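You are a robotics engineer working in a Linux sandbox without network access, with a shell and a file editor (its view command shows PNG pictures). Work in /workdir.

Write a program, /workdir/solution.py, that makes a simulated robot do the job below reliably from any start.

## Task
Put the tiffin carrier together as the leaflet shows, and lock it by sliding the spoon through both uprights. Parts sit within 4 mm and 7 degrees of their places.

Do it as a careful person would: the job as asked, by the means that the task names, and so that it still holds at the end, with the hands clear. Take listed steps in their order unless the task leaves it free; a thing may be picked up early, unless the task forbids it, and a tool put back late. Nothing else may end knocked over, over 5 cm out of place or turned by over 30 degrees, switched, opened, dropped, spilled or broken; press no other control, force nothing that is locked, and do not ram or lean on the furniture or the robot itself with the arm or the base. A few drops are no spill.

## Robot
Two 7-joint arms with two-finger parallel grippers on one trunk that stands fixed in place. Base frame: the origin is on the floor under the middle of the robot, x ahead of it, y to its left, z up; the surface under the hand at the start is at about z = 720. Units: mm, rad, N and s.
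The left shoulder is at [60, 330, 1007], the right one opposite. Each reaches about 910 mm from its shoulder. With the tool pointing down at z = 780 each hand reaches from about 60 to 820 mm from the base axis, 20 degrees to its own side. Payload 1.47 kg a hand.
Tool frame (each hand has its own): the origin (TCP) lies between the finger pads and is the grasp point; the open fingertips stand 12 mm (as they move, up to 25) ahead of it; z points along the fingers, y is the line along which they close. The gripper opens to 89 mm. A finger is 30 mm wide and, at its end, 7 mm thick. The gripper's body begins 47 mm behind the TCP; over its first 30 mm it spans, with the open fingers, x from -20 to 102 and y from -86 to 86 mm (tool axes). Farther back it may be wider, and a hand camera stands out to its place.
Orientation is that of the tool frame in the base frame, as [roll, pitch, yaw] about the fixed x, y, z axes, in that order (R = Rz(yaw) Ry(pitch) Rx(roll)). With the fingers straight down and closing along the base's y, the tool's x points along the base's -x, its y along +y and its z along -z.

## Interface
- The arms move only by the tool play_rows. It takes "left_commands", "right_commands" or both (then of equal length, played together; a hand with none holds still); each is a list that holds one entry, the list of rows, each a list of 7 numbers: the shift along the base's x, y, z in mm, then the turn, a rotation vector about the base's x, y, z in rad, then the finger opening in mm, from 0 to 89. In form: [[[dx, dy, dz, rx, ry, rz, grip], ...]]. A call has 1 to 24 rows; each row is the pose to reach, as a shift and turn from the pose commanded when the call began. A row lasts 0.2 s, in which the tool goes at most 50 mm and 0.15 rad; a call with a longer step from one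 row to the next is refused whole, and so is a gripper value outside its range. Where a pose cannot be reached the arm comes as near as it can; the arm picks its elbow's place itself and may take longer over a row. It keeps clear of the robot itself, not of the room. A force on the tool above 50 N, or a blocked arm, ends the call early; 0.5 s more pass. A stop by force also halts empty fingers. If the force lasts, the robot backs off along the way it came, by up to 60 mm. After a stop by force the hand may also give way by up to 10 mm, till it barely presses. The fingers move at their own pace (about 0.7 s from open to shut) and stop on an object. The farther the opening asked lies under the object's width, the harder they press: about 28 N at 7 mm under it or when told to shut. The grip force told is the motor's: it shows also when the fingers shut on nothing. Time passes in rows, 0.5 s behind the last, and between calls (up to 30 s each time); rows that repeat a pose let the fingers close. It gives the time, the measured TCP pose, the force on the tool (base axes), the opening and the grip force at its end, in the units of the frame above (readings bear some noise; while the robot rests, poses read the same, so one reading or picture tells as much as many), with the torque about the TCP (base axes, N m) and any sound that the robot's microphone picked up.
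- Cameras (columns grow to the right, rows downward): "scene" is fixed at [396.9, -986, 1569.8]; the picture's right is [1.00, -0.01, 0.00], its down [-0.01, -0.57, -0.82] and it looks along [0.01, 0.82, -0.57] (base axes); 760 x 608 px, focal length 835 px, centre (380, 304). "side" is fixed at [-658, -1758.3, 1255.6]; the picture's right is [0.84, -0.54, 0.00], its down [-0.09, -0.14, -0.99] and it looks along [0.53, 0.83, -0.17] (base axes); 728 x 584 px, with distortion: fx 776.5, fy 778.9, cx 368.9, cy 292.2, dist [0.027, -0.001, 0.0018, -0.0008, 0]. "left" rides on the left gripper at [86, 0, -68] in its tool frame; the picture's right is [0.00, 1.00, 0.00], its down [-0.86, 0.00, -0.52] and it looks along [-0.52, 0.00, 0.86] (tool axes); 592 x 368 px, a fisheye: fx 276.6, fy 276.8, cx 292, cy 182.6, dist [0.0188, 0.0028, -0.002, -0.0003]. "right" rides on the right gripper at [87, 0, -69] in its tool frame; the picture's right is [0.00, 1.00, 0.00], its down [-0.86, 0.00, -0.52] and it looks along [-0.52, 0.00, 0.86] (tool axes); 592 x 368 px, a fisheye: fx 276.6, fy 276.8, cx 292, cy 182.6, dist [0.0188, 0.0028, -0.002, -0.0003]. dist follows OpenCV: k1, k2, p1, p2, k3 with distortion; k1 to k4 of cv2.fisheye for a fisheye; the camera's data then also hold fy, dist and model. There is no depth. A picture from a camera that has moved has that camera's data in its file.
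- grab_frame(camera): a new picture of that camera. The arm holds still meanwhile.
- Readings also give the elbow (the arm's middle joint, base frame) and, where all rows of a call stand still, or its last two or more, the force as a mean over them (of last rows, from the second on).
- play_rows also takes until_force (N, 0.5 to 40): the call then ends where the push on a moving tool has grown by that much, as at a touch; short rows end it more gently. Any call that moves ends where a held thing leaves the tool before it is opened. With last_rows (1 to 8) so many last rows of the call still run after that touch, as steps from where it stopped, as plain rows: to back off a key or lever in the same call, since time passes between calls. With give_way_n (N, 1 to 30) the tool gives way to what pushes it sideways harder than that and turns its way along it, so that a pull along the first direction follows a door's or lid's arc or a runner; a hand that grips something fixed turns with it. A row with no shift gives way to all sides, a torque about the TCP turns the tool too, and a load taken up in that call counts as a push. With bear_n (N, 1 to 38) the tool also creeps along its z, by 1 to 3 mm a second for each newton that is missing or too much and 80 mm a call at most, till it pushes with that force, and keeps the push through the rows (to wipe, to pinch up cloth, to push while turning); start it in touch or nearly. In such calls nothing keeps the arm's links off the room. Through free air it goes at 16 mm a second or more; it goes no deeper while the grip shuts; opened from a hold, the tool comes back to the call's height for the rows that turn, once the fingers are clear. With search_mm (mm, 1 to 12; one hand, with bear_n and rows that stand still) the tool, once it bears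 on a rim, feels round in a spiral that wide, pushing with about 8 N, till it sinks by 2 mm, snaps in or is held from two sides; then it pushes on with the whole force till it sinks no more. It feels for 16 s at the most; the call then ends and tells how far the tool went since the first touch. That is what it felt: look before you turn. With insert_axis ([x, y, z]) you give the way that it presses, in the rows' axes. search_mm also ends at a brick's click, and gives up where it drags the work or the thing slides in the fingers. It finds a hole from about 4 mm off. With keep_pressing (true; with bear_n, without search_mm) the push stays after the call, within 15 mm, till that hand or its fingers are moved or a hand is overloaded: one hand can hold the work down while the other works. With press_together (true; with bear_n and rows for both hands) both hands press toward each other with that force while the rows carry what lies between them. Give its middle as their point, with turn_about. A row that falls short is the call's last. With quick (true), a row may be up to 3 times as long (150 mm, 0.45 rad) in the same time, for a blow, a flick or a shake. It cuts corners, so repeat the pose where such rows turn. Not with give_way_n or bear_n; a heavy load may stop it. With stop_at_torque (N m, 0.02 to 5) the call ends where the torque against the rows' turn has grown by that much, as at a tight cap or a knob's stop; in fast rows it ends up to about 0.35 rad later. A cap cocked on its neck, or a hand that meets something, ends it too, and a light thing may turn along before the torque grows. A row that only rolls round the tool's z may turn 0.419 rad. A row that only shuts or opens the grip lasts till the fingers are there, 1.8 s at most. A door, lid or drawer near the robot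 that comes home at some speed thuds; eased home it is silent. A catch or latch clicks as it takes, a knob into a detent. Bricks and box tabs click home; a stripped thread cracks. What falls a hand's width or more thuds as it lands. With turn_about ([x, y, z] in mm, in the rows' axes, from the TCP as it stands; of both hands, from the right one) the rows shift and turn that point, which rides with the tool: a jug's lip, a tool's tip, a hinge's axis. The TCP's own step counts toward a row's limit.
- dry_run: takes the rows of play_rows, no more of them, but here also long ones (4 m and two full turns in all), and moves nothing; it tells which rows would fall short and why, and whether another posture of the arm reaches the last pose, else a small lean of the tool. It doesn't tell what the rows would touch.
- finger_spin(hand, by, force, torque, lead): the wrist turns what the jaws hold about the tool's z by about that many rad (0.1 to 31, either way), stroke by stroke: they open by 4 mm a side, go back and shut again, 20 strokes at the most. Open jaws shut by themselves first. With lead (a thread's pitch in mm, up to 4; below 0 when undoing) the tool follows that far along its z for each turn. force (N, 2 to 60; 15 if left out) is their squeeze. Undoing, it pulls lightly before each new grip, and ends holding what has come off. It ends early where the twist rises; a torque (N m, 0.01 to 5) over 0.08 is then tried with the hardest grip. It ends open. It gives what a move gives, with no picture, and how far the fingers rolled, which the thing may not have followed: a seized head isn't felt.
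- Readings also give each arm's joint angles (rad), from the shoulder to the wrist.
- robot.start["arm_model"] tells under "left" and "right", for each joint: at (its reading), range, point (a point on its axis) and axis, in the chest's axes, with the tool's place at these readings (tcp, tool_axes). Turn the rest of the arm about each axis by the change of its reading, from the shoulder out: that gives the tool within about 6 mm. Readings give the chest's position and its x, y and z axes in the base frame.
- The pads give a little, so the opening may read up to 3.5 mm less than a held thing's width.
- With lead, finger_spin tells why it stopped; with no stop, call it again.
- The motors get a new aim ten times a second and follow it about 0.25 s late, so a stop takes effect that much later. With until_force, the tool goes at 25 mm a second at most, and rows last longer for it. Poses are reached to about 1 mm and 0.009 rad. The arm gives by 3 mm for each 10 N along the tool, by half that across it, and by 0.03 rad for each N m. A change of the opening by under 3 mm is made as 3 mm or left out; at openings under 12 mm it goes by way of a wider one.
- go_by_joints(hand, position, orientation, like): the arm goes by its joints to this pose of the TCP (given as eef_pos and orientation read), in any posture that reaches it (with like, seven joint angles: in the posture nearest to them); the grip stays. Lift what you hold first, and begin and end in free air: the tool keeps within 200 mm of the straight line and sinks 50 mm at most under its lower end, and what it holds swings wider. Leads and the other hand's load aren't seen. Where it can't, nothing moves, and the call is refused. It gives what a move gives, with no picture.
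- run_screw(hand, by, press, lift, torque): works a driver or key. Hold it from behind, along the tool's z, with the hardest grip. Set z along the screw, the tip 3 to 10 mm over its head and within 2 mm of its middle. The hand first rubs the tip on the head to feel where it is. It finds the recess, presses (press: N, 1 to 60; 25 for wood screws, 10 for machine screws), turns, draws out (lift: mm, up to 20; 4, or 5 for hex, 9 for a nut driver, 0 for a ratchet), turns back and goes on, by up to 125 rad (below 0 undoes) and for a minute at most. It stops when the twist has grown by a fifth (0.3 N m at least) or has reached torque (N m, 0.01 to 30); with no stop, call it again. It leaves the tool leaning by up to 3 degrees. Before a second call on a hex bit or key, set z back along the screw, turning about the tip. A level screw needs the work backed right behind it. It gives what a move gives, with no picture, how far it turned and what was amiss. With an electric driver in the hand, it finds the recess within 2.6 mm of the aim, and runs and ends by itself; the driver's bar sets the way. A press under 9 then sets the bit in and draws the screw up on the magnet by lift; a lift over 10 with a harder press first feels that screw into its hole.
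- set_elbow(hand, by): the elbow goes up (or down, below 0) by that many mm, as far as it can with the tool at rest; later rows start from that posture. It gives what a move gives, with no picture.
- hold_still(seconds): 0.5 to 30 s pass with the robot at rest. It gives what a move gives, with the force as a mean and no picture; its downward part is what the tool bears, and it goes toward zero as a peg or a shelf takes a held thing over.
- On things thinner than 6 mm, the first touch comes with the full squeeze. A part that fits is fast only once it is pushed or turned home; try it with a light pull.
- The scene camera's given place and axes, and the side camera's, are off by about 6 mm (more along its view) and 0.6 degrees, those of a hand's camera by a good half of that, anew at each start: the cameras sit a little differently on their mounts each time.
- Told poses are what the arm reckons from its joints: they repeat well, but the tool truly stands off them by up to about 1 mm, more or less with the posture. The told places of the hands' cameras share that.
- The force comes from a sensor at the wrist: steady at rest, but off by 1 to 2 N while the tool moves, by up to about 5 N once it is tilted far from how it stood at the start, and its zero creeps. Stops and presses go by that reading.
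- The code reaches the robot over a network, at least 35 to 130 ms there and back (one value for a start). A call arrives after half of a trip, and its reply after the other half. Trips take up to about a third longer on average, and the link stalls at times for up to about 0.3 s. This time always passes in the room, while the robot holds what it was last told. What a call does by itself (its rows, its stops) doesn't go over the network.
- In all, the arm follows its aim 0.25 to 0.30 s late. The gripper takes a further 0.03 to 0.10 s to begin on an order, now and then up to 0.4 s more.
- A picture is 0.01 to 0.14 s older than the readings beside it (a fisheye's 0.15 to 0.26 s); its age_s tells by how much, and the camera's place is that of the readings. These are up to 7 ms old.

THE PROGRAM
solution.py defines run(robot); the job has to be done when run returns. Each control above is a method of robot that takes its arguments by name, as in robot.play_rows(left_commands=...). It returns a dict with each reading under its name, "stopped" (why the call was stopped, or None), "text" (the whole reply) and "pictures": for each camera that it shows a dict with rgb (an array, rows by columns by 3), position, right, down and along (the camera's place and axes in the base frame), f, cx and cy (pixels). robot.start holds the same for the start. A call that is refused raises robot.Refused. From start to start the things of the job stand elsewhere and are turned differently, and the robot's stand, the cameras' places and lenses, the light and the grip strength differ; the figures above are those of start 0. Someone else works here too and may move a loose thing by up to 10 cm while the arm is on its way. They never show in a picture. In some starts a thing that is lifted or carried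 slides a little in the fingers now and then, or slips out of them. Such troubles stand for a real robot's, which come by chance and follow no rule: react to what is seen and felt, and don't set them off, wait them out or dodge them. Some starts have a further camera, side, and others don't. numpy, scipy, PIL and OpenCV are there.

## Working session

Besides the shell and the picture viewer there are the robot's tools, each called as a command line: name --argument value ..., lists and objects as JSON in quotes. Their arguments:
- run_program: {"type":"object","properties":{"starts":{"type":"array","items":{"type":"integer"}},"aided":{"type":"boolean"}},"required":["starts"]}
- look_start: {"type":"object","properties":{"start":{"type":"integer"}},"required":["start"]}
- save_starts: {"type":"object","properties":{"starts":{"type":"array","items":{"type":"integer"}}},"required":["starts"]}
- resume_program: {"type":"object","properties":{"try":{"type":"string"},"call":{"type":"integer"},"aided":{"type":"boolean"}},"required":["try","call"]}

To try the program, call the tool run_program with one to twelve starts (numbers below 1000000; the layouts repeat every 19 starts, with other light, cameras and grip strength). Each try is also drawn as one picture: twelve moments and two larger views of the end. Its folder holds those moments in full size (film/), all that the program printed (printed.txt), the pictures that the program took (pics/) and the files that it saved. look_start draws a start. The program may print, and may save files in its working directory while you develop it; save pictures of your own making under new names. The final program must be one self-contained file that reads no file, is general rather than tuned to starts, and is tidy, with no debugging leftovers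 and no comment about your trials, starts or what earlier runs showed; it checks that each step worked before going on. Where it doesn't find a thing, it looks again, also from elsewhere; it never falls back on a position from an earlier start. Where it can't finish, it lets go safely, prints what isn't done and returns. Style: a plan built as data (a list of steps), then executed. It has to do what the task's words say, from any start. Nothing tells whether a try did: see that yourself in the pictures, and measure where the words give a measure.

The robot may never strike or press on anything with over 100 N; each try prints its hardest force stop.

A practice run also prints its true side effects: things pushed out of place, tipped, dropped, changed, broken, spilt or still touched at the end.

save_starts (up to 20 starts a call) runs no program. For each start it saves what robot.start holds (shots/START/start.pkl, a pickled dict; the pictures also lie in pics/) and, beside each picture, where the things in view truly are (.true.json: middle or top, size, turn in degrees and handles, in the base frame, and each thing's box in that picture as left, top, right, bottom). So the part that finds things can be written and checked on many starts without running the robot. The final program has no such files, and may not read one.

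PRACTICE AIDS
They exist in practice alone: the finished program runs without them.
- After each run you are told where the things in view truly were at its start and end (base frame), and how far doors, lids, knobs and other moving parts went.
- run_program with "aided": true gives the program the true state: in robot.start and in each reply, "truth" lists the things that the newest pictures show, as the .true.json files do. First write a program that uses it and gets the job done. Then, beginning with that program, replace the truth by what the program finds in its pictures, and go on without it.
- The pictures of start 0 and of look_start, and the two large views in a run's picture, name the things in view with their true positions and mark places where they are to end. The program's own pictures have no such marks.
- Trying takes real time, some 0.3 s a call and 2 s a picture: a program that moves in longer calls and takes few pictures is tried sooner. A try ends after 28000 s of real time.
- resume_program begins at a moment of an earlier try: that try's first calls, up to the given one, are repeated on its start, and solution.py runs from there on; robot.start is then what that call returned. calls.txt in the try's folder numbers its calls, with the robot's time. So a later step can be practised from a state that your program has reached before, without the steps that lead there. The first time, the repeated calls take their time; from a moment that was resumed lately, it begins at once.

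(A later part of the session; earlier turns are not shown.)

```bash
cd /workdir && cat src/c_parts.py src/d_hand.py
```

```text
# ---------------------------------------------------------------- the parts

def oval(a, b=None, centre=0.0):
    b = b or a
    angles = np.linspace(0, 2 * np.pi, int(8 + a), endpoint=False)
    c, s = np.cos(angles), np.sin(angles)
    return np.column_stack([centre + a * c, b * s, np.arctan2(a * s, b * c)])


def sides(start, end, half_width):
    return np.array([(x, k * half_width, np.pi / 2) for x in np.arange(start + 2, end, 6.0) for k in (-1, 1)])


def ends(half_length, half_width):
    return np.array([(k * half_length, y, 0) for y in np.arange(1 - half_width, half_width, 3.0) for k in (-1, 1)])


@dataclass
class Grasp:
    """Tool poses in a part's frame."""
    closing: np.ndarray                 # as the fingers close
    carrying: np.ndarray                # once the part has settled between the pads
    cost: float


def pinches(fingertips, leans, tips=(0,)):
    """Grasps with the fingertips at this point. Leaning and tipping buy reach; the first lean is the best."""
    for lean, tip in itertools.product(leans, tips):
        carrying = pointing_down(np.add(fingertips, 15 * abs(np.sin(lean)) * UP), 0, lean) @ pose((0, 0, -24))
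        yield Grasp(carrying @ pose(turn=(tip, 0, 0)), carrying, 12 * abs(lean - leans[0]) + 20 * abs(tip))


@dataclass(eq=False)
class Part:
    name: str
    shape: Shape
    plan: list                          # level edges to search for, see plan_peaks
    round_plan: bool                    # whether these look the same at any yaw
    period: float                       # the turn after which the part looks the same; 0 for any turn
    grasps: tuple = ()
    opening: float = 0.0                # of the fingers on their way to it
    width: tuple = (0, 0)               # range of the opening when it is held
    colour: str = None
    colour_points: np.ndarray = None
    lies_at: tuple = (0.0,)             # heights of its origin above the table when it lies loose
    pose: np.ndarray = None             # where it was last seen

    def __post_init__(self):
        self.bulk = self.shape.bulk()

    def lies_flat(self):
        return np.abs(self.pose[2, 3] - TABLE - np.array(self.lies_at)).min() < 1.5 and tilt_of(self.pose) < 0.01

    def twins(self, T):
        """All poses at which the part would look as it does at T."""
        turns = np.arange(0, 2 * np.pi - 1e-6, self.period or np.pi / 6)
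        return [T @ level((0, 0, 0), turn) for turn in turns]


LEANS = (0, -0.2, 0.2, -0.35, 0.35)


def make_tin(name, height, colour):
    rim = oval(50.5)
    wall = np.array([(x, y, height - depth) for x, y in rim[:, :2] for depth in (20, 28)])
    grasps = [g for side in (-1, 1) for g in pinches((0, side * 51, height - 25), LEANS, (0, -0.3, 0.3))]
    return Part(name, tin_shape(height), [(height, rim)], True, np.pi, grasps, 36, (1.5, 12), colour, wall)


def make_parts():
    parts = [
        Part("frame", frame_shape(), [(3, oval(46))], True, np.pi),
        make_tin("deep tin", 62, "green"),
        make_tin("medium tin", 52, "yellow"),
        make_tin("shallow tin", 42, "red"),
        Part("lid", lid_shape(), [(8, oval(52.6)), (22, oval(10.5))], True, 0,
             list(pinches((0, 0, 11.5), LEANS)), 46, (16, 25)),
        Part("handle", handle_shape(), [(22, sides(-68, 68, 14)), (22, ends(68, 14)), (65, sides(-38, 38, 8))],
             False, np.pi, list(pinches((0, 0, 52), LEANS)), 44, (11, 19)),
        Part("spoon", spoon_shape(), [(1, sides(SPOON_TIP_X, 50, 4)), (1, oval(21, 14, BOWL_X))], False,
             2 * np.pi, list(pinches((BOWL_X + 2, 0, -12), (-0.24, -0.15, -0.42, 0))), 46, (22, 31), lies_at=(25.6, 3.0)),
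    ]
    return {part.name: part for part in parts}


def search(part, base, views, blockers, region):
    """Fits of the part in the region, with its origin at height base."""
    yaws = [0.0] if part.round_plan else np.arange(0, part.period, 0.04)
    peaks = plan_peaks(part.plan, base, yaws, views, region, 5)
    peaks = [T for T in peaks if not part.colour or colour_at(apply(T, part.colour_points), views) == part.colour]
    if part.round_plan and part.period:
        peaks = [best_yaw(part.shape, T, views, blockers) for T in peaks[:3]]
    return [fit(part.shape, T, views, blockers, ON_TABLE) for T in promising(part.shape, peaks, views, blockers, 3, 2)]


def best_yaw(shape, T, views, blockers):
    nearest = sorted((view for view in views if view.sees(T[None, :3, 3])[0]), key=lambda view: gap(view.pose, T))
    turns = [T @ level((0, 0, 0), yaw) for yaw in np.arange(0, np.pi, 0.06)]
    return promising(shape, turns, nearest[:3] or views, blockers, 1, 2)[0]


# ---------------------------------------------------------------- the hands

LONGEST_REACH = 648.0                   # from the shoulder to the wrist


class Hand:
    """One arm: its readings, its camera's mount, its load and its moves."""

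    def __init__(self, robot, name):
        self.robot, self.name = robot, name
        self.side = 1 if name == "left" else -1
        self.shoulder = np.add(robot.start["chest position"], robot.start["arm_model"][name]["point"][0])
        self.read(robot.start)
        self.aim, self.grip = self.tool, self.opening       # as last commanded
        self.held, self.hold = None, None                   # the load and its pose in the tool frame
        self.lens = robot.start["pictures"][name]
        axes = np.column_stack([self.lens[axis] for axis in ("right", "down", "along")])
        self.told_mount = self.mount = inv(self.tool) @ pose(self.lens["position"], rotvec(axes))
        self.rest = pointing_down((300, self.side * 540 + 20, 1060), -self.side * 1.4)

    def read(self, reply):
        turn = Rotation.from_euler("xyz", reply[self.name + "_orientation"]).as_rotvec()
        self.tool = pose(reply[self.name + "_eef_pos"], turn)
        self.opening = reply[self.name + "_grip_width"]
        self.roll = self.side * reply[self.name + "_joint angles"][6]

    @property
    def load(self):
        """The pose of what is held."""
        return self.tool @ self.hold

    def picture(self):
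        return View(self, self.robot.grab_frame(camera=self.name)["pictures"][self.name]["rgb"])

    def bearing(self, T):
        return np.arctan2(*(T[:2, 3] - self.shoulder[:2])[::-1])

    def wrist(self, T):
        back = T[:3, 3] - 247 * T[:3, 2]
        out = back - self.shoulder
        return back - 76 * unit(out - (out @ T[:3, 2]) * T[:3, 2])

    def strain(self, T):
        """How awkward a tool pose is for this arm; infinite if out of reach. An empty hand plans with a margin."""
        reach = norm(self.wrist(T) - self.shoulder)
        if not 135 < reach < LONGEST_REACH - (0 if self.held else 2.5):
            return np.inf
        roll = abs(wrap(yaw_of(T) - self.bearing(T)))
        return (max(reach - 590, 0) / 30) ** 2 + (max(230 - reach, 0) / 40) ** 2 + (max(roll - 2.3, 0) / 0.4) ** 2

    def route(self, waypoints, step, turn_step):
        """Tool poses along straight lines through the waypoints; the wrist rolls the way that is free."""
        here, roll, poses = self.aim, self.roll, []
        for there in waypoints:
            yaws = np.array([yaw_of(here), yaw_of(there)])
            tilts = [rotvec(inv(pointing_down((0, 0, 0), yaw)) @ T) for yaw, T in zip(yaws, (here, there))]
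            roll += wrap(yaws[0] - self.bearing(here) - roll)
            new_roll = roll + wrap(yaws[1] - self.bearing(there) - roll)
            if abs(new_roll) > np.pi and abs(wrap(yaws[1] - yaws[0])) + gap(here, there) / 300 > 0.6:
                new_roll = wrap(new_roll)
            turn = new_roll + self.bearing(there) - roll - self.bearing(here)
            count = int(max(1, np.ceil(gap(here, there) / step),
                            np.ceil((abs(turn) + norm(tilts[1] - tilts[0])) / turn_step)))
            for share in np.arange(1, count + 1) / count:
                position = here[:3, 3] + share * (there[:3, 3] - here[:3, 3])
                tilt = tilts[0] + share * (tilts[1] - tilts[0])
                poses.append(pointing_down(position, yaws[0] + share * turn) @ pose(turn=tilt))
            here, roll = there, new_roll
        return poses

    def commands(self, poses):
        rows, turn = [], np.zeros(3)
        for T in poses:
            step = difference(T, self.aim)
            turn = min(step[3:], step[3:] - 2 * np.pi * unit(step[3:]), key=lambda option: norm(option - turn))
            rows.append([float(value) for value in (*step[:3], *turn, self.grip)])
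        return {self.name + "_commands": [rows]}

    def can_follow(self, waypoints):
        try:
            reply = self.robot.dry_run(**self.commands(self.route(waypoints, 2000, 1.5)[:24]))
        except self.robot.Refused:
            return False
        return "would fall short" not in reply["text"]

    def play(self, poses, **options):
        """Play up to 24 rows. True if they ran to their end, False after a touch."""
        reply = self.robot.play_rows(**self.commands(poses), **options)
        self.read(reply)
        stop = reply["stopped"] or ""
        short = "out of reach" in reply["text"]
        if stop or short:
            self.aim = self.tool
        else:                           # take up any drift beyond the motors' own coarseness
            error, coarseness = difference(self.tool, poses[-1]), np.repeat([0.6, 0.005], 3)
            self.aim = nudged(poses[-1], error - np.clip(error, -coarseness, coarseness))
        if self.held and ("left the tool" in stop or self.opening < self.held.width[0]):
            part, self.held = self.held, None
            part.pose = level((*self.load[:2, 3], TABLE + part.lies_at[0]), yaw_of(self.load))
            raise Setback(f"the {part.name} has left the fingers")
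        if short or (stop and "as was asked" not in stop):
            raise Setback(f"the {self.name} arm did not get there ({stop or 'out of reach'})")
        return not stop

    def go(self, *waypoints, step=None, touch=None):
        """Move through the waypoints and come to rest. With touch (N), False if something was in the way."""
        step = step or (5 if touch else 35 if self.held else 48)
        poses = self.route(waypoints, step, min(step / 150, 0.11 if self.held else 0.14))
        poses += poses[-1:]
        options = {"until_force": touch} if touch else {}
        return all(self.play(poses[i:i + 22], **options) for i in range(0, len(poses), 22))

    def feel_to(self, T, step=None, touch=6.0):
        """Move where the way should be free, stopping at the first touch."""
        if not self.go(T, step=step, touch=touch):
            raise Setback(f"something is in the {self.name} hand's way")

    def aloft(self, T):
        """T at a height where the hand and its load clear everything on the table."""
        hanging = -apply(T @ self.hold, self.held.bulk)[:, 2].min() + T[2, 3] if self.held else 0
        return self.within_reach(at_height(T, max(T[2, 3], TABLE + max(280, UPRIGHT_TOP + 28 + hanging))))

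    def within_reach(self, T):
        """T, drawn toward the shoulder if it is too far out."""
        inward = np.r_[unit(self.shoulder[:2] - T[:2, 3]), 0]
        while norm(self.wrist(T) - self.shoulder) > LONGEST_REACH - 2 and norm(self.shoulder[:2] - T[:2, 3]) > 300:
            T = pose(4 * inward) @ T
        return T

    def travel(self, T):
        """Go up and across to above T."""
        self.go(self.aloft(self.aim), self.aloft(T))

        self.grip = opening
        self.play([self.aim] * 2)

    def force(self):
        return np.array(self.robot.hold_still(seconds=0.5)[self.name + "_wrist_force"])

    def park(self):
        if gap(self.aim, self.rest) > 20:
            self.travel(self.rest)
```

```bash
cd /workdir && cat src/e_job.py
```

```text
# ---------------------------------------------------------------- the job

@dataclass
class Step:
    """Bring a part home along a straight way. Places are in the frame's axes."""
    part: str
    home: tuple                         # of the part's origin
    way: tuple                          # from there outward
    clear: float                        # how far out the part is clear of the carrier
    gates: tuple                        # how far out it has to slip onto, between or into the uprights
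    seated: bool = True                 # whether its way ends against something
    hover: float = 0.0                  # how far above that way it is carried

    def legs(self):
        """(how far out the leg ends, whether it passes a gate) for each leg of the way in."""
        legs = [leg for gate in self.gates for leg in ((gate + 5, False), (gate - 13, True))]
        return legs + [(7, False)] * (legs[-1][0] > 20)


PLAN = [
    Step("deep tin", (0, 0, 3.7), (0, 0, 1), 207, (148,)),
    Step("medium tin", (0, 0, 59.8), (0, 0, 1), 151, (102,)),
    Step("shallow tin", (0, 0, 105.7), (0, 0, 1), 105, (66,)),
    Step("lid", (0, 0, 141.8), (0, 0, 1), 69, (53,)),
    Step("handle", (0, 0, 150.5), (0, 0, 1), 60, (27,)),
    Step("spoon", (17.9, 0, 175.6), (1, 0, 0), 165, (137, 18), seated=False, hover=2.2),
]

SURVEY = {"left": [(400, 430, 3.9), (520, 330, 2.1), (480, 130, 5.1)],      # x, y and yaw of the tool
          "right": [(400, -300, 2.4), (520, -200, 4.2), (480, 0, 1.2)]}
WORKSPACE = (200, 950, -480, 720)
ATTEMPTS = 12
SLIDES = [pose((x, 0, z), (0, pivot, 0)) for pivot in (0, -0.06, 0.06, -0.15, 0.15, -0.3, 0.3)
          for x, z in ((0, 0), (0, 5), (-5, 0), (5, 0), (0, 11))]           # in the fingers, in the tool's axes
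TILTS = [pose(turn=turn) for turn in ((0, 0, 0), (0.2, 0, 0), (-0.2, 0, 0), (0, 0.2, 0), (0, -0.2, 0))]
CONVINCING = 0.37                       # the least merit of a fit that is believed


class Job:
    def __init__(self, robot):
        self.hands = [Hand(robot, name) for name in ("left", "right")]
        self.hand = self.hands[0]       # the one at work
        self.loose = make_parts()       # by name; a part leaves when it is home
        self.frame = self.loose.pop("frame")
        self.carrier = replace(self.frame, name="carrier")      # the frame with all that is on it
        self.first_poses = {}           # by name, where the things stood at the beginning
        self.step = self.part = None    # the step in hand and its part

    def use(self, hand):
        for other in self.hands:
            if other is not hand:
                other.park()
        self.hand = hand

    def others(self, part):
        """The things on the table besides the part and the load."""
        loads = [hand.held for hand in self.hands]
        return [thing for thing in (self.carrier, *self.loose.values())
                if thing is not part and thing not in loads and thing.pose is not None]

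    def blockers(self, part):
        things = [(thing.shape, thing.pose) for thing in self.others(part)]
        return lambda view: view.own + things + (view.load if part is not self.hand.held else [])

    def turns(self):
        """The turns about the frame's axis at which the step can be done."""
        return max(self.frame.twins(np.eye(4)), self.part.twins(np.eye(4)), key=len)

    def place(self, turn, out):
        """The part's pose so far out on its way."""
        return self.carrier.pose @ turn @ level(np.add(self.step.home, np.multiply(self.step.way, out)))

    def progress(self, T):
        """For the part at T: its turn, how far out it is, and its distance and angle off its way."""
        turn = min(self.turns(), key=lambda turn: norm(difference(self.place(turn, 0), T)[3:]))
        out = apply(inv(self.place(turn, 0)), T[:3, 3]) @ self.step.way
        off = difference(T, self.place(turn, out))
        return turn, out, norm(off[:3]), norm(off[3:]) if self.part.period else tilt_of(T)

    def in_carrier(self, T):
        _, out, distance, _ = self.progress(T)
        return -20 < out < self.step.clear and distance < 40

    # ------------------------------------------------------------ looking

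    def tour(self, shift=(0, 0, 0)):
        """Pictures of the whole table, by hand. A hand with a load goes last."""
        views = {}
        for hand in sorted(self.hands, key=lambda hand: bool(hand.held)):
            self.use(hand)
            hand.grip, views[hand] = hand.grip if hand.held else 89, []
            for place in np.add(SURVEY[hand.name], shift):
                hand.travel(pointing_down((*place[:2], TABLE + 340), place[2]))
                views[hand].append(hand.picture())
        return views

    def survey(self):
        """Calibrate the cameras and find all parts."""
        things, views = [self.carrier, *self.loose.values()], self.tour()
        for hand in self.hands:
            calibrate(hand, views[hand], [], (10, 7, 5, 3, 2, 1.5, 1, 1))
        for thing in things:
            self.spot(thing, sum(views.values(), []), WORKSPACE)
        sightings = [(thing.shape, thing.pose, self.blockers(thing)) for thing in things if thing.pose is not None]
        for hand in self.hands:
            calibrate(hand, views[hand], sightings, (2, 1.5, 1, 1, 1))
        for thing in things:
            if not self.spot(thing, sum(views.values(), [])):
                self.hunt(thing)
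            self.first_poses[thing.name] = thing.pose

    def spot(self, part, views, region=None):
        """Update the part's pose from the views. With a region, search its table and the carrier too."""
        blockers, fits = self.blockers(part), []
        if part.pose is not None:
            fits.append(fit(part.shape, part.pose, views, blockers, ON_TABLE if part.lies_flat() else PERCHED))
        if region:
            fits += [f for height in part.lies_at for f in search(part, TABLE + height, views, blockers, region)]
        if part is self.part:
            fits = [f for f in fits if f.pose[2, 3] > TABLE + 1.5 or gap(f.pose, self.carrier.pose) > 60]
            if region and inside(region, self.carrier.pose):
                guesses = [self.place(turn, out) @ tilt for turn in self.turns()[:2] for tilt in TILTS
                           for out in np.arange(-6, self.step.clear - 8, 6)]
                fits += [fit(part.shape, T, views, blockers, LOOSE, (4, 3, 2, 1.5, 1, 1, 1))
                         for T in promising(part.shape, guesses, views[-2:], blockers, 4)]
        best = max(fits, key=lambda f: f.merit, default=None)
        if best is None or best.merit < CONVINCING:
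            return False
        before = best.pose if part.pose is None else part.pose
        part.pose = min(part.twins(best.pose), key=lambda T: norm(difference(T, before)[3:]))
        return True

    def find(self, part):
        """Look for a part where it should be, then around there, then everywhere."""
        views, carrier = self.study(part, self.hand.aim), self.carrier
        if inside(around(part.pose, 150), carrier.pose):
            if self.spot(carrier, views) or self.spot(carrier, views, around(carrier.pose)):
                self.align(views)
        if not (self.spot(part, views) or self.spot(part, views, around(part.pose, 250))):
            self.hunt(part)

    def hunt(self, part):
        """Search the whole table for the part, each time from other places."""
        for shift in ((-40, 50, 0.3), (40, -50, -0.3)):
            views = sum(self.tour(shift).values(), [])
            if part is self.part:
                self.spot(self.carrier, views, WORKSPACE)
            if self.spot(part, views, WORKSPACE):
                return
        raise Stuck(f"the {part.name} cannot be found")

    def vantages(self, part, near):
        """The tool poses to the two sides of near from which the part shows best."""
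        hand, blockers, across = self.hand, self.blockers(part), level((0, 0, 0), yaw_of(near))

        def worth(tool):
            camera = Camera(hand, tool)
            own_eye = apply(inv(part.pose), camera.pose[:3, 3])
            points, tangents, weights, _ = part.shape.outline(own_eye)
            weights = weights * camera.sees(apply(part.pose, points), blockers(camera))
            weights *= norm(np.cross(tangents, unit(own_eye - points)), axis=1) / norm(own_eye - points, axis=1)
            return min(weights[points[:, 0] > 0].sum(), weights[points[:, 0] < 0].sum()) / (1 + hand.strain(tool) / 20)

        centre = pose(part.pose[:3, 3], rotvec(near)) if hand.held else pointing_down(part.pose[:3, 3], yaw_of(near))
        return [max((hand.aloft(pose(apply(across, np.array([x, side * y, 0]))) @ centre)
                     for x in (-50, 10, 70) for y in (60, 110, 160)), key=worth) for side in (-1, 1)]

    def study(self, part, near):
        """Pictures of the part from both sides of near."""
        views = []
        for tool in sorted(self.vantages(part, near), key=lambda T: gap(T, self.hand.aim)):
            self.hand.travel(tool)
            views.append(self.look())
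        return views

    def look(self, just_taken=False):
        """A picture. It also tells whether the load has slid in the fingers."""
        hand = self.hand
        view, part = hand.picture(), hand.held
        if not part:
            return view
        expected, blockers = hand.load, self.blockers(part)
        kept = fit(part.shape, expected, [view], blockers, SLID if just_taken else SNUG, (2, 1.5, 1, 1))
        guesses = promising(part.shape, [view.tool @ slide @ hand.hold for slide in SLIDES], [view], blockers, 3)
        slid = max((fit(part.shape, T, [view], blockers, LOOSE, (5, 3, 2, 1.5, 1, 1)) for T in guesses),
                   key=lambda f: f.merit)
        if slid.merit > max(kept.merit + 0.1, CONVINCING) and shift_in_picture(part.shape, kept.pose, slid.pose, view) > 2:
            hand.hold = inv(view.tool) @ slid.pose
        elif kept.scores.max(initial=0) < 0.3:
            raise Setback(f"the {part.name} cannot be made out in the fingers")
        elif just_taken or shift_in_picture(part.shape, expected, kept.pose, view) > 2.2:
            hand.hold = inv(view.tool) @ kept.pose
        view.load = [(part.shape, hand.load)]
        return view

    def align(self, views):
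        """Refine the carrier's pose by the frame's own edges."""
        carrier, blockers = self.carrier, self.blockers(self.carrier)
        stack = [(carrier.shape, carrier.pose)]
        frame = fit(self.frame.shape, carrier.pose, views, lambda view: blockers(view) + stack, ON_TABLE, (1.5, 1, 1, 1))
        if frame.seen > 120:
            carrier.pose = frame.pose

    def check_carrier(self, view):
        carrier = self.carrier
        now = fit(carrier.shape, carrier.pose, [view], self.blockers(carrier), (3, 3, 0.02, 1e-4, 1e-4, 0.01))
        if now.seen > 35 and (now.merit < 0.27 or gap(now.pose, carrier.pose) > 4):
            raise Setback("the carrier has moved")

    # ------------------------------------------------------------ choosing

    def crowding(self, tools):
        """What it costs that the open hand comes near other things at these tool poses."""
        body = hand_shape(self.part.opening, whole=True)
        points = np.vstack([apply(thing.pose, thing.bulk) for thing in self.others(self.part)])
        room = min(body.clearance(apply(inv(T), points[norm(points - T[:3, 3], axis=1) < 240])) for T in tools)
        return np.inf if room < 1 else max(16 - room, 0) ** 2 / 12

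    def easiest_turn(self, hand, hold):
        """(cost, turn) of the easiest way to bring the part home with this hold."""
        best = np.inf, None
        for turn in self.turns():
            tools = [self.place(turn, out) @ inv(hold) for out in np.linspace(0, self.step.clear, 4)]
            cost = max(map(hand.strain, tools))
            if cost < best[0]:
                best = min(best, (cost + self.crowding(tools), turn), key=lambda option: option[0])
        return best

    def choose_grasp(self):
        """Choose a hand; return its grasp and the part's twin. Failing all else, any grasp that lifts the part."""
        part, options = self.part, []
        for hand, grasp in itertools.product(self.hands, part.grasps):
            onward = None
            for twin in part.twins(np.eye(4)):
                tools = [raised(part.pose @ twin @ grasp.closing, height) for height in (0, 35, 70, 140, 210)]
                cost = grasp.cost + max(map(hand.strain, tools[:3])) + (hand is not self.hand)
                if cost < np.inf and lowest_point(tools[0], part.opening) > TABLE + 0.4:
                    if onward is None:
                        onward = min(self.easiest_turn(hand, inv(grasp.carrying))[0], 100)
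                    options.append((cost + onward + self.crowding(tools), hand, grasp, twin))
        for cost, hand, grasp, twin in sorted(options, key=lambda option: option[0])[:12]:
            closing = part.pose @ twin @ grasp.closing
            if cost < np.inf:
                self.use(hand)
                if hand.can_follow([hand.aloft(hand.aim), hand.aloft(closing), closing]):
                    return grasp, twin
        raise Stuck(f"the {part.name} cannot be reached")

    def choose_free_place(self):
        """A pose for the load near the carrier: its own rest, or bare table among or before the parts."""
        hand, part = self.hand, self.part
        places = [self.first_poses[part.name]]
        if part.lies_at[0] == 0:
            stood = np.array([T[:2, 3] for T in self.first_poses.values()])
            spots = np.mgrid[WORKSPACE[0]:WORKSPACE[1]:20, WORKSPACE[2]:WORKSPACE[3]:20].reshape(2, -1).T
            spots = spots[Delaunay(np.vstack([stood, stood * (0, 1) + (380, 0)])).find_simplex(spots) >= 0]
            taken = np.vstack([apply(thing.pose, thing.bulk)[:, :2] for thing in self.others(part)])
            places = [level((*spot, TABLE), yaw) for spot in spots if norm(taken - spot, axis=1).min() > 85
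                      for yaw in np.arange(8) * np.pi / 4]

        def cost(T):
            return hand.strain(T @ inv(hand.hold)) + gap(T, self.carrier.pose) / 30

        options = [(cost(T) + self.crowding([T @ inv(hand.hold)]), T) for T in sorted(places, key=cost)[:80]]
        cost, place = min(options, key=lambda option: option[0], default=(np.inf, None))
        if cost == np.inf:
            raise Stuck(f"there is no room to put the {part.name} down")
        return place

    # ------------------------------------------------------------ handling

    def pick(self):
        grasp, twin = self.choose_grasp()
        hand, part, planned = self.hand, self.part, self.part.pose

        def closing():
            return part.pose @ twin @ grasp.closing

        hand.grip = part.opening
        hand.travel(closing())
        hand.feel_to(hand.within_reach(raised(closing(), 65)))
        if (not self.spot(part, [self.look()], around(part.pose))
                or gap(part.pose, planned) > 12 or norm(difference(part.pose, planned)[3:]) > 0.2):
            raise Setback(f"the {part.name} is not where it was")
        hand.feel_to(raised(closing(), 50))
        hand.feel_to(closing(), touch=4)
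        if not self.spot(part, [self.look()]) or gap(closing(), hand.tool) > 5:
            raise Setback(f"the {part.name} is not between the fingers")
        hand.go(closing())
        hand.set_grip(0)
        if not part.width[0] < hand.opening < part.width[1]:
            raise Setback(f"the fingers have not closed on the {part.name}")
        hand.held, hand.hold = part, inv(grasp.carrying) @ grasp.closing @ inv(hand.tool) @ part.pose @ twin
        if not self.in_carrier(hand.load):
            hand.go(raised(hand.aim, 25), step=10)
        self.look(just_taken=True)

    def approach(self):
        """Make sure of the carrier's place; return the turn to use and the pictures."""
        hand, carrier, expected = self.hand, self.carrier, self.carrier.pose
        cost, turn = self.easiest_turn(hand, hand.hold)
        if cost == np.inf:
            self.set_aside()
            raise Setback(f"the {self.part.name} has to be taken anew")
        views = self.study(carrier, self.place(turn, self.step.clear) @ inv(hand.hold))
        if not (self.spot(carrier, views[-1:], around(expected)) and self.spot(carrier, views)):
            self.find(carrier)
            raise Setback("the carrier is not where it was")
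        if gap(carrier.pose, expected) > 10:
            raise Setback("the carrier is not where it was")
        self.align(views)
        return turn, views

    def thread(self):
        """Bring the load through its gates, looking before each leg and feeling along it."""
        hand, step = self.hand, self.step
        turn, views = self.approach()

        def tool(out):
            return raised(self.place(turn, out), step.hover) @ inv(hand.hold)

        def look_and_correct(out, engaged):
            views.append(self.look())
            self.check_carrier(views[-1])
            if not engaged:
                self.align(views)
            if np.abs(difference(tool(out), hand.aim) * (1, 1, 1, 100, 100, 100)).max() > 0.4:
                hand.feel_to(tool(out), step=2, touch=4)

        hand.travel(tool(step.clear))
        hand.feel_to(tool(step.clear))
        out, outward = step.clear, self.place(turn, 0)[:3, :3] @ step.way
        for end, gate in step.legs():
            look_and_correct(out, engaged=out < step.gates[0])
            if gate:
                before = hand.force()
                if not hand.go(tool(end), step=1.5, touch=3) or (hand.force() - before) @ outward > 1.0:
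                    raise Setback(f"the {step.part} has met an upright")
            else:
                hand.feel_to(tool(end), touch=4)
            out = end
        look_and_correct(out, engaged=True)

    def slide(self, end, **how):
        """Move the load along its way, from where it is, till it is that far out. False after a touch."""
        turn, out, _, _ = self.progress(self.hand.load)
        shift = self.place(turn, end)[:3, 3] - self.place(turn, out)[:3, 3]
        return self.hand.go(pose(shift) @ self.hand.aim, **how)

    def insert(self):
        hand, step = self.hand, self.step
        _, out, distance, angle = self.progress(hand.load)
        if not (-20 < out < step.gates[-1] - 2 and distance < 4 and angle < 0.09):
            self.back_off()
            self.thread()
        touched = not self.slide(-4 if step.seated else 0, step=1, touch=3)
        out = self.progress(hand.load)[1]
        if touched and out > 2.5:
            raise Setback(f"the {step.part} has stopped {out:.0f} mm short")
        self.let_go()

    def let_go(self):
        hand = self.hand
        self.part.pose, hand.held = hand.load, None
        hand.set_grip(self.part.opening)
        hand.feel_to(raised(hand.aim, 35))

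    def set_aside(self):
        hand = self.hand
        tool = self.choose_free_place() @ inv(hand.hold)
        hand.travel(tool)
        hand.feel_to(hand.within_reach(raised(tool, 40)))
        hand.go(raised(tool, -15), step=1.5, touch=3)
        self.let_go()

    def back_off(self):
        """Rise clear of everything, with the load if there is one."""
        hand = self.hand
        if hand.held and self.in_carrier(hand.load):
            if not self.slide(self.step.clear, touch=10):
                raise Setback(f"the {self.part.name} is caught in the carrier")
        elif not hand.held and hand.grip < self.part.opening:
            hand.set_grip(self.part.opening)
        hand.go(hand.aloft(hand.aim), step=25)

    def is_home(self):
        self.find(self.part)
        _, out, distance, angle = self.progress(self.part.pose)
        return abs(out) < 2.5 and distance < 3.5 and angle < 0.09

    def carry_out(self, step):
        """Each round but the first begins by checking what the one before has achieved."""
        self.step, self.part = step, self.loose[step.part]
        for attempt in range(ATTEMPTS):
            try:
                if attempt:
                    self.back_off()
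                    if not self.hand.held and self.is_home():
                        return self.add_to_carrier()
                if not self.hand.held:
                    self.pick()
                self.insert()
            except Setback as setback:
                print(f"Setback: {setback}.")
        raise Stuck(f"the {step.part} would not go home")

    def add_to_carrier(self):
        part, carrier, height = self.loose.pop(self.step.part), self.carrier, self.step.home[2]
        if self.step.seated:
            plan = [(z + height, marks) for z, marks in part.plan[:1]] if part.round_plan else carrier.plan
            self.carrier = replace(carrier, shape=carrier.shape.joined(part.shape, height), plan=plan)

    def leave(self):
        """Put down what is still held and clear the hands."""
        self.hand = max(self.hands, key=lambda hand: (bool(hand.held), hand is self.hand))
        if self.hand.held:
            self.back_off()
            self.set_aside()
        self.use(None)


def run(robot):
    job, left = Job(robot), list(PLAN)
    try:
        job.survey()
        while left:
            job.carry_out(left[0])
            print(f"The {left.pop(0).part} is in place.")
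    except (Stuck, Setback, robot.Refused) as reason:
        print(f"Stopping: {reason}. Not done: {', '.join(step.part for step in left)}.")
    try:
        job.leave()
    except (Stuck, Setback, robot.Refused) as reason:
        print(f"The hands are not clear: {reason}.")
```

```bash
cd /workdir && cat dev/hook.py dev/resume.py dev/rv.py dev/off.py dev/t_plan.py dev/ed.py; ls runs; ls start0/pics
```

```text
# ======== debug hook (dev builds only)
import pickle as _pk, time as _tm, traceback as _tb, base64 as _b64, zlib as _z
_LOG=[]; _S={'t':0,'job':None,'truth':None,'n':0,'rel':None,'ck':{}}
_RESUME=None
def _f(a,n=1): return '['+' '.join('%.*f'%(n,v) for v in a)+']'
def _say(*a): _LOG.append(('say','%d %.0fs '%(_S['n'],_S['t'])+' '.join(map(str,a))))
_print=print
def print(*a): _print(*a); _say('PRINT',*a)
_DZ={'spoon':-1.6,'lid':13,'handle':36.3,'carrier':99,'deep tin':31,'medium tin':26,'shallow tin':21}
def _true(name):
    key={'carrier':'frame'}.get(name,name).split()[0]
    for t in _S['truth'] or []:
        if key in t['name']: return t
def _err(part,T):
    t=_true(part.name)
    if not t: return ''
    c=apply(T,np.array([0,0,_DZ[part.name]]))
    return 'err %s yaw %.1f tilt %.1f/%s'%(_f(c-t['centre']),np.degrees(wrap(yaw_of(T)-np.radians(t['yaw']),part.period or 1e-9)),np.degrees(tilt_of(T)),t['tilt'])
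class _Robot:
    def __init__(s,r,start): s.r=r; s.start=start; s.Refused=r.Refused
    def __getattr__(s,n):
        def call(**k):
            _S['n']+=1
            try: r=getattr(s.r,n)(**k)
            except s.Refused as e: _say('REFUSED',n,e); raise
            _S['t']=r.get('time',_S['t'])
            if r.get('truth'): _S['truth']=r.get('truth')
            if n=='dry_run' and 'short' in r['text']: _say('dry',r['text'][:200])
            if n in('play_rows','hold_still'):
                j=_S['job']; h=[x for x in ('left','right') if x+'_commands' in k]; h=h[0] if h else j.hand.name
                extra=[l[:90] for l in r['text'].split('\n') if l and not l.startswith(('time','left_','right_','chest','left joints','right joints','stopped in row','truth'))]
                if r['stopped'] or extra or n=='hold_still': _say(n,(r['stopped'] or '')[:70],extra,_f(r[h+'_eef_pos']),'F',_f(r[h+'_wrist_force'],2),'w',r[h+'_grip_width'])
                t=j.part and r.get('truth') and _true(j.part.name)
                if t:
                    T=pose(r[h+'_eef_pos'],Rotation.from_euler('xyz',r[h+'_orientation']).as_rotvec())
                    held=j.hand and j.hand.held
                    rel=np.r_[apply(inv(T),np.array(t['centre'])) if held else t['centre'],np.degrees(wrap(np.radians(t['yaw'])-(yaw_of(T) if held else 0))),t['tilt']]
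                    if _S['rel'] is None or np.abs(rel-_S['rel']).max()>1.9:
                        _S['rel']=rel; _say('   TRUE',j.part.name,'in tool' if held else 'at',_f(rel),t['foot_top_z'],'tool',_f(T[:3,3],0),'w',r[h+'_grip_width'])
            return r
        return call
_picture=Hand.picture
def _pic(s):
    v=_picture(s); j=_S['job']; v.index=sum(e[0]=='view' for e in _LOG)
    _LOG.append(('view',dict(i=v.index,hand=s.name,tool=v.tool,mount=s.mount,opening=s.opening,held=s.held and s.held.name,hold=s.hold,truth=_S['truth'],jpg=cv2.imencode('.png',v.rgb)[1],loose={k:p.pose for k,p in j.loose.items()},carrier=j.carrier.pose)))
    return v
Hand.picture=_pic
_fit=fit
def fit(shape,start,views,*a,**k):
    f=_fit(shape,start,views,*a,**k); _S.setdefault('fits',[]).append(f); return f
def _ff(f): return '%.2f%s%d'%(f.merit,_f(f.scores,2),f.seen)
def _wrap(name,after):
    old=getattr(Job,name)
    def new(s,*a,**k):
        _S['fits']=[]; _S['hold']=s.hand.hold
        try: r=old(s,*a,**k)
        except Setback:
            _say(name,'raised',[_ff(f) for f in _S['fits'][-4:]]); raise
        after(s,r,*a,**k); return r
    setattr(Job,name,new)
def _best(): return ' '.join(_ff(f) for f in sorted(_S['fits'],key=lambda f:-f.merit)[:2])
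_wrap('spot',lambda s,r,p,views,region=None:_say('spot',p.name,[v.index for v in views],r,_best(),*((_f(p.pose[:3,3]),'%.1f'%np.degrees(yaw_of(p.pose)),_err(p,p.pose)) if p.pose is not None else ())))
_wrap('look',lambda s,v,**k:s.hand.held and _say('hold',v.index,s.hand.held.name,'kept',_ff(_S['fits'][0]),'slid',_ff(max(_S['fits'][1:],key=lambda f:f.merit)),'NEW' if s.hand.hold is not _S['hold'] else '',_f(s.hand.hold[:3,3]),_f(np.degrees(rotvec(pose(turn=(np.pi,0,0))@s.hand.hold))),'w',s.hand.opening,_err(s.hand.held,v.tool@s.hand.hold)))
_wrap('align',lambda s,r,views:_say('align',_best(),_f(s.carrier.pose[:2,3]),'%.1f'%np.degrees(yaw_of(s.carrier.pose)),_err(s.carrier,s.carrier.pose)))
_wrap('check_carrier',lambda s,r,v:_say('check',v.index,_best(),_f(difference(_S['fits'][-1].pose,s.carrier.pose)[:2])))
def _truly(s):
    t,c=_true(s.part.name),_true('carrier')
    return 'TRULY %s yaw %.0f tilt %s'%(_f(apply(inv(level(np.array(c['centre'])-99*UP,np.radians(c['yaw']))),np.array(t['centre'])-_DZ[s.part.name]*UP)),np.degrees(wrap(np.radians(t['yaw']-c['yaw']),np.pi)),t['tilt']) if t and c else ''
_wrap('is_home',lambda s,r:_say('home',s.part.name,r,_f(s.progress(s.part.pose)[1:],2),_truly(s)))
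_wrap('choose_grasp',lambda s,r:_say('=== grasp',s.part.name,s.hand.name,_f(r[0].closing[:3,3]),_f(r[0].closing[:3,2],2),'twin %.0f'%np.degrees(yaw_of(r[1]))))
_let=Job.let_go
def _let_go(s): _say('let go',_f((inv(s.carrier.pose)@s.hand.load)[:3,3]),_truly(s)); _let(s)
Job.let_go=_let_go
_carry=Job.carry_out
def _carry_out(s,step):
    _S['ck'][step.part]=dict(n=_S['n'],hands=[{k:getattr(h,k) for k in ('mount','aim','grip','tool','opening','roll')} for h in s.hands],hand=s.hands.index(s.hand),loose={k:p.pose for k,p in s.loose.items()},carrier=s.carrier.pose,first=s.first_poses)
    _say('######## STEP',step.part); _carry(s,step)
Job.carry_out=_carry_out
_init=Job.__init__
def _new(s,r): _init(s,r); _S['job']=s
Job.__init__=_new
_run=run
def run(robot):
    start=robot.start
    if _RESUME:
        start,name,ck=_pk.loads(_z.decompress(_b64.b64decode(_RESUME))); _S['n']=ck['n']
        def survey(s):
            while PLAN[0].part!=name: s.step=PLAN.pop(0); s.add_to_carrier()
            for h,d in zip(s.hands,ck['hands']): h.__dict__.update(d)
            for k,T in ck['loose'].items(): s.loose[k].pose=T
            s.hand=s.hands[ck['hand']]; s.carrier.pose=ck['carrier']; s.first_poses=ck['first']
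        done=[]
        while PLAN[0].part!=name: done.append(PLAN.pop(0))
        def survey2(s):
            for st in done: s.step=st; s.add_to_carrier()
            survey(s)
        Job.survey=survey2
    t0=_tm.process_time()
    try: _run(_Robot(robot,start))
    except Exception: print(_tb.format_exc())
    finally:
        _say('cpu %.0f'%(_tm.process_time()-t0))
        open('log.txt','w').write('\n'.join(e[1] for e in _LOG if e[0]=='say')+'\n')
        _pk.dump(({k:v for k,v in start.items()},[e[1] for e in _LOG if e[0]=='view']),open('views.pkl','wb'))
        _pk.dump(_S['ck'],open('ck.pkl','wb'))
# usage: resume.py RUN_FOLDER STEP [extra.py]  -> builds solution.py that resumes at that step; prints the call number
import sys,pickle,zlib,base64,subprocess,numpy as np
d='/workdir/runs/'+sys.argv[1]; name=sys.argv[2]
start,_=pickle.load(open(d+'/views.pkl','rb')); ck=pickle.load(open(d+'/ck.pkl','rb'))[name]
start=dict(start); start['pictures']={k:{**p,'rgb':np.zeros_like(p['rgb'])} for k,p in start['pictures'].items() if k in('left','right')}
blob=base64.b64encode(zlib.compress(pickle.dumps((start,name,ck)))).decode()
subprocess.run(['/workdir/dev/build.sh','dev/hook.py',*sys.argv[3:]],cwd='/workdir')
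s=open('/workdir/solution.py').read().replace('_RESUME=None','_RESUME=%r'%blob); open('/workdir/solution.py','w').write(s)
print('call',ck['n'])
import sys; sys.path.insert(0,'/workdir/dev')
from off import *
class Run:
    def __init__(s,name):
        d=glob.glob(f'/workdir/runs/{name}*')[0] if not name.startswith('/') else name
        if glob.glob(f'/workdir/runs/{name}'): d=f'/workdir/runs/{name}'
        s.start,s.rec=pickle.load(open(d+'/views.pkl','rb')); s.hands={k:Hand(Fake(s.start),k) for k in ('left','right')}; s.parts=make_parts()
        for r in s.rec: s.hands[r['hand']].mount=r['mount']
    def view(s,i):
        r=s.rec[i]; h=s.hands[r['hand']]; h.tool=r['tool']; h.opening=r['opening']; h.held=s.parts.get(r['held']); h.hold=r['hold']
        return View(h,cv2.imdecode(r['jpg'],1))
    def true(s,i,name):
        key=name.split()[0]; t=[t for t in s.rec[i]['truth'] if key in t['name']][0]
        dz={'spoon':-1.6,'lid':13,'handle':36.3,'frame':99,'deep tin':31,'medium tin':26,'shallow tin':21}[name]
        return level(np.array(t['centre'])-dz*UP,np.radians(t['yaw']))
    def items(s,i):
        r=s.rec[i]; it=[(s.parts[k].shape,T) for k,T in r['loose'].items() if T is not None and k!=r['held']]
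        if r['carrier'] is not None: it.append((s.parts['frame'].shape,r['carrier']))
        if r['held']: it.append((s.parts[r['held']].shape,r['tool']@s.rec[min(i+1,len(s.rec)-1)]['hold']))
        return it
if __name__=='__main__':
    R=Run(sys.argv[1]); sc=int(sys.argv[2]); ids=list(map(int,sys.argv[3:]))
    mont([lab(draw(R.view(i),R.items(i) if sc>0 else [],abs(sc),lambda v:v.own),i) for i in ids],max(1,3//abs(sc)+(abs(sc)==2)))
import sys,pickle,glob,time
sys.path.insert(0,'/workdir/dev')
src=''.join(open(f).read() for f in sorted(glob.glob('/workdir/src/*.py')))
open('/tmp/sol_all.py','w').write(src)
sys.path.insert(0,'/tmp')
from sol_all import *
from mont import mont,lab
np.set_printoptions(precision=2,suppress=True,linewidth=160)
class Fake:
    class Refused(Exception): pass
    def __init__(s,start): s.start=start
def truth_of(tr):
    out={}
    for t in tr:
        n=t['name'].replace('tiffin','').strip(); out[n]=t
    return out
def load_survey(n):
    start,log=pickle.load(open(f'/workdir/runs/008_start{n}/survey.pkl','rb'))
    rb=Fake(start); hands={k:Hand(rb,k) for k in ('left','right')}; views={'left':[],'right':[]}
    for k,tool,rgb,op in log:
        h=hands[k]; h.tool=tool; h.opening=op; views[k].append(View(h,rgb))
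    return start,hands,views
def draw(view,items,sc=2,blockers=None):
    im=cv2.resize(view.rgb[:,:,::-1],None,fx=sc,fy=sc,interpolation=cv2.INTER_CUBIC).copy()
    for shape,T in items:
        p,_,w,key=shape.outline(apply(inv(T),view.pose[:3,3])); p=apply(T,p)
        if not len(p): continue
        s=view.sees(p,blockers(view) if blockers else ())
        for (u,v),k in zip(view.project(p[s]),key[s]):
            x,y=int(round((u+.5)*sc-.5)),int(round((v+.5)*sc-.5))
            im[y:y+1+(sc>2),x:x+1+(sc>2)]=(255,0,255) if k else (255,255,0)
    return im
import sys,json; sys.path.insert(0,'/workdir/dev')
from off import *
NAMES={'carrier':'frame','deep tin':'deep  tin','medium tin':'medium  tin','shallow tin':'shallow  tin','lid':'lid','handle':'handle','spoon':'spoon'}
Hand.can_follow=lambda s,w:True; Hand.park=lambda s:None
for n in map(int,sys.argv[1:] or range(19)):
    start=pickle.load(open(f'shots/{n}/start.pkl','rb')); tr={}
    for f in glob.glob(f'shots/{n}/pics/*.true.json'):
        j=json.load(open(f)); tr.update(truth_of(j if isinstance(j,list) else j['things']))
    job=Job(Fake(start)); t0=time.process_time()
    try:
        for p in [job.carrier,*job.loose.values()]:
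            t=tr[NAMES[p.name]]; p.pose=job.first_poses[p.name]=level((*t['centre'][:2],TABLE+p.lies_at[0]),np.radians(t['yaw']))
    except KeyError as e: print(n,'missing',e); continue
    out=[]
    for st in PLAN:
        job.step,job.part=st,job.loose[st.part]
        try:
            g,tw=job.choose_grasp(); h=job.hand; c=job.easiest_turn(h,inv(g.carrying))[0]; p=job.part; T=p.pose@tw@g.closing
            h.held,h.hold=p,inv(g.carrying); F=job.choose_free_place(); h.held=None
            out.append('%s g%.0f p%.0f+%.0f in%.0f f%.0f'%(h.name[0],g.cost,h.strain(T),job.crowding([T]),c,gap(F,job.carrier.pose))+(str(F[:2,3]) if c==np.inf else ''))
        except Stuck as e: out.append('STUCK '+str(e)); job.hand.held=None
        job.add_to_carrier()
    print(n,' | '.join(out),'%.0fs'%(time.process_time()-t0),flush=True)
G='/workdir/src/a_geometry.py'; V='/workdir/src/b_vision.py'; P='/workdir/src/c_parts.py'; H='/workdir/src/d_hand.py'; J='/workdir/src/e_job.py'; K='/workdir/dev/hook.py'
def sub(f,a,b):
    s=open(f).read(); assert s.count(a)==1,(f,a,s.count(a)); open(f,'w').write(s.replace(a,b))
def between(f,a,b,new):
    s=open(f).read(); i=s.index(a); j=s.index(b,i); open(f,'w').write(s[:i]+new+s[j:])
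002_start0
003_start0
004_start0
005_start0
005_start12
007_start0
008_start1
008_start10
008_start13
008_start14
008_start16
008_start2
008_start25
008_start3
008_start4
008_start6
008_start8
008_start9
009_start1
010_start0
011_start25
011_start26
011_start28
000_left.json
000_left.png
000_right.json
000_right.png
000_scene.json
000_scene.png
000_side.json
000_side.png
```

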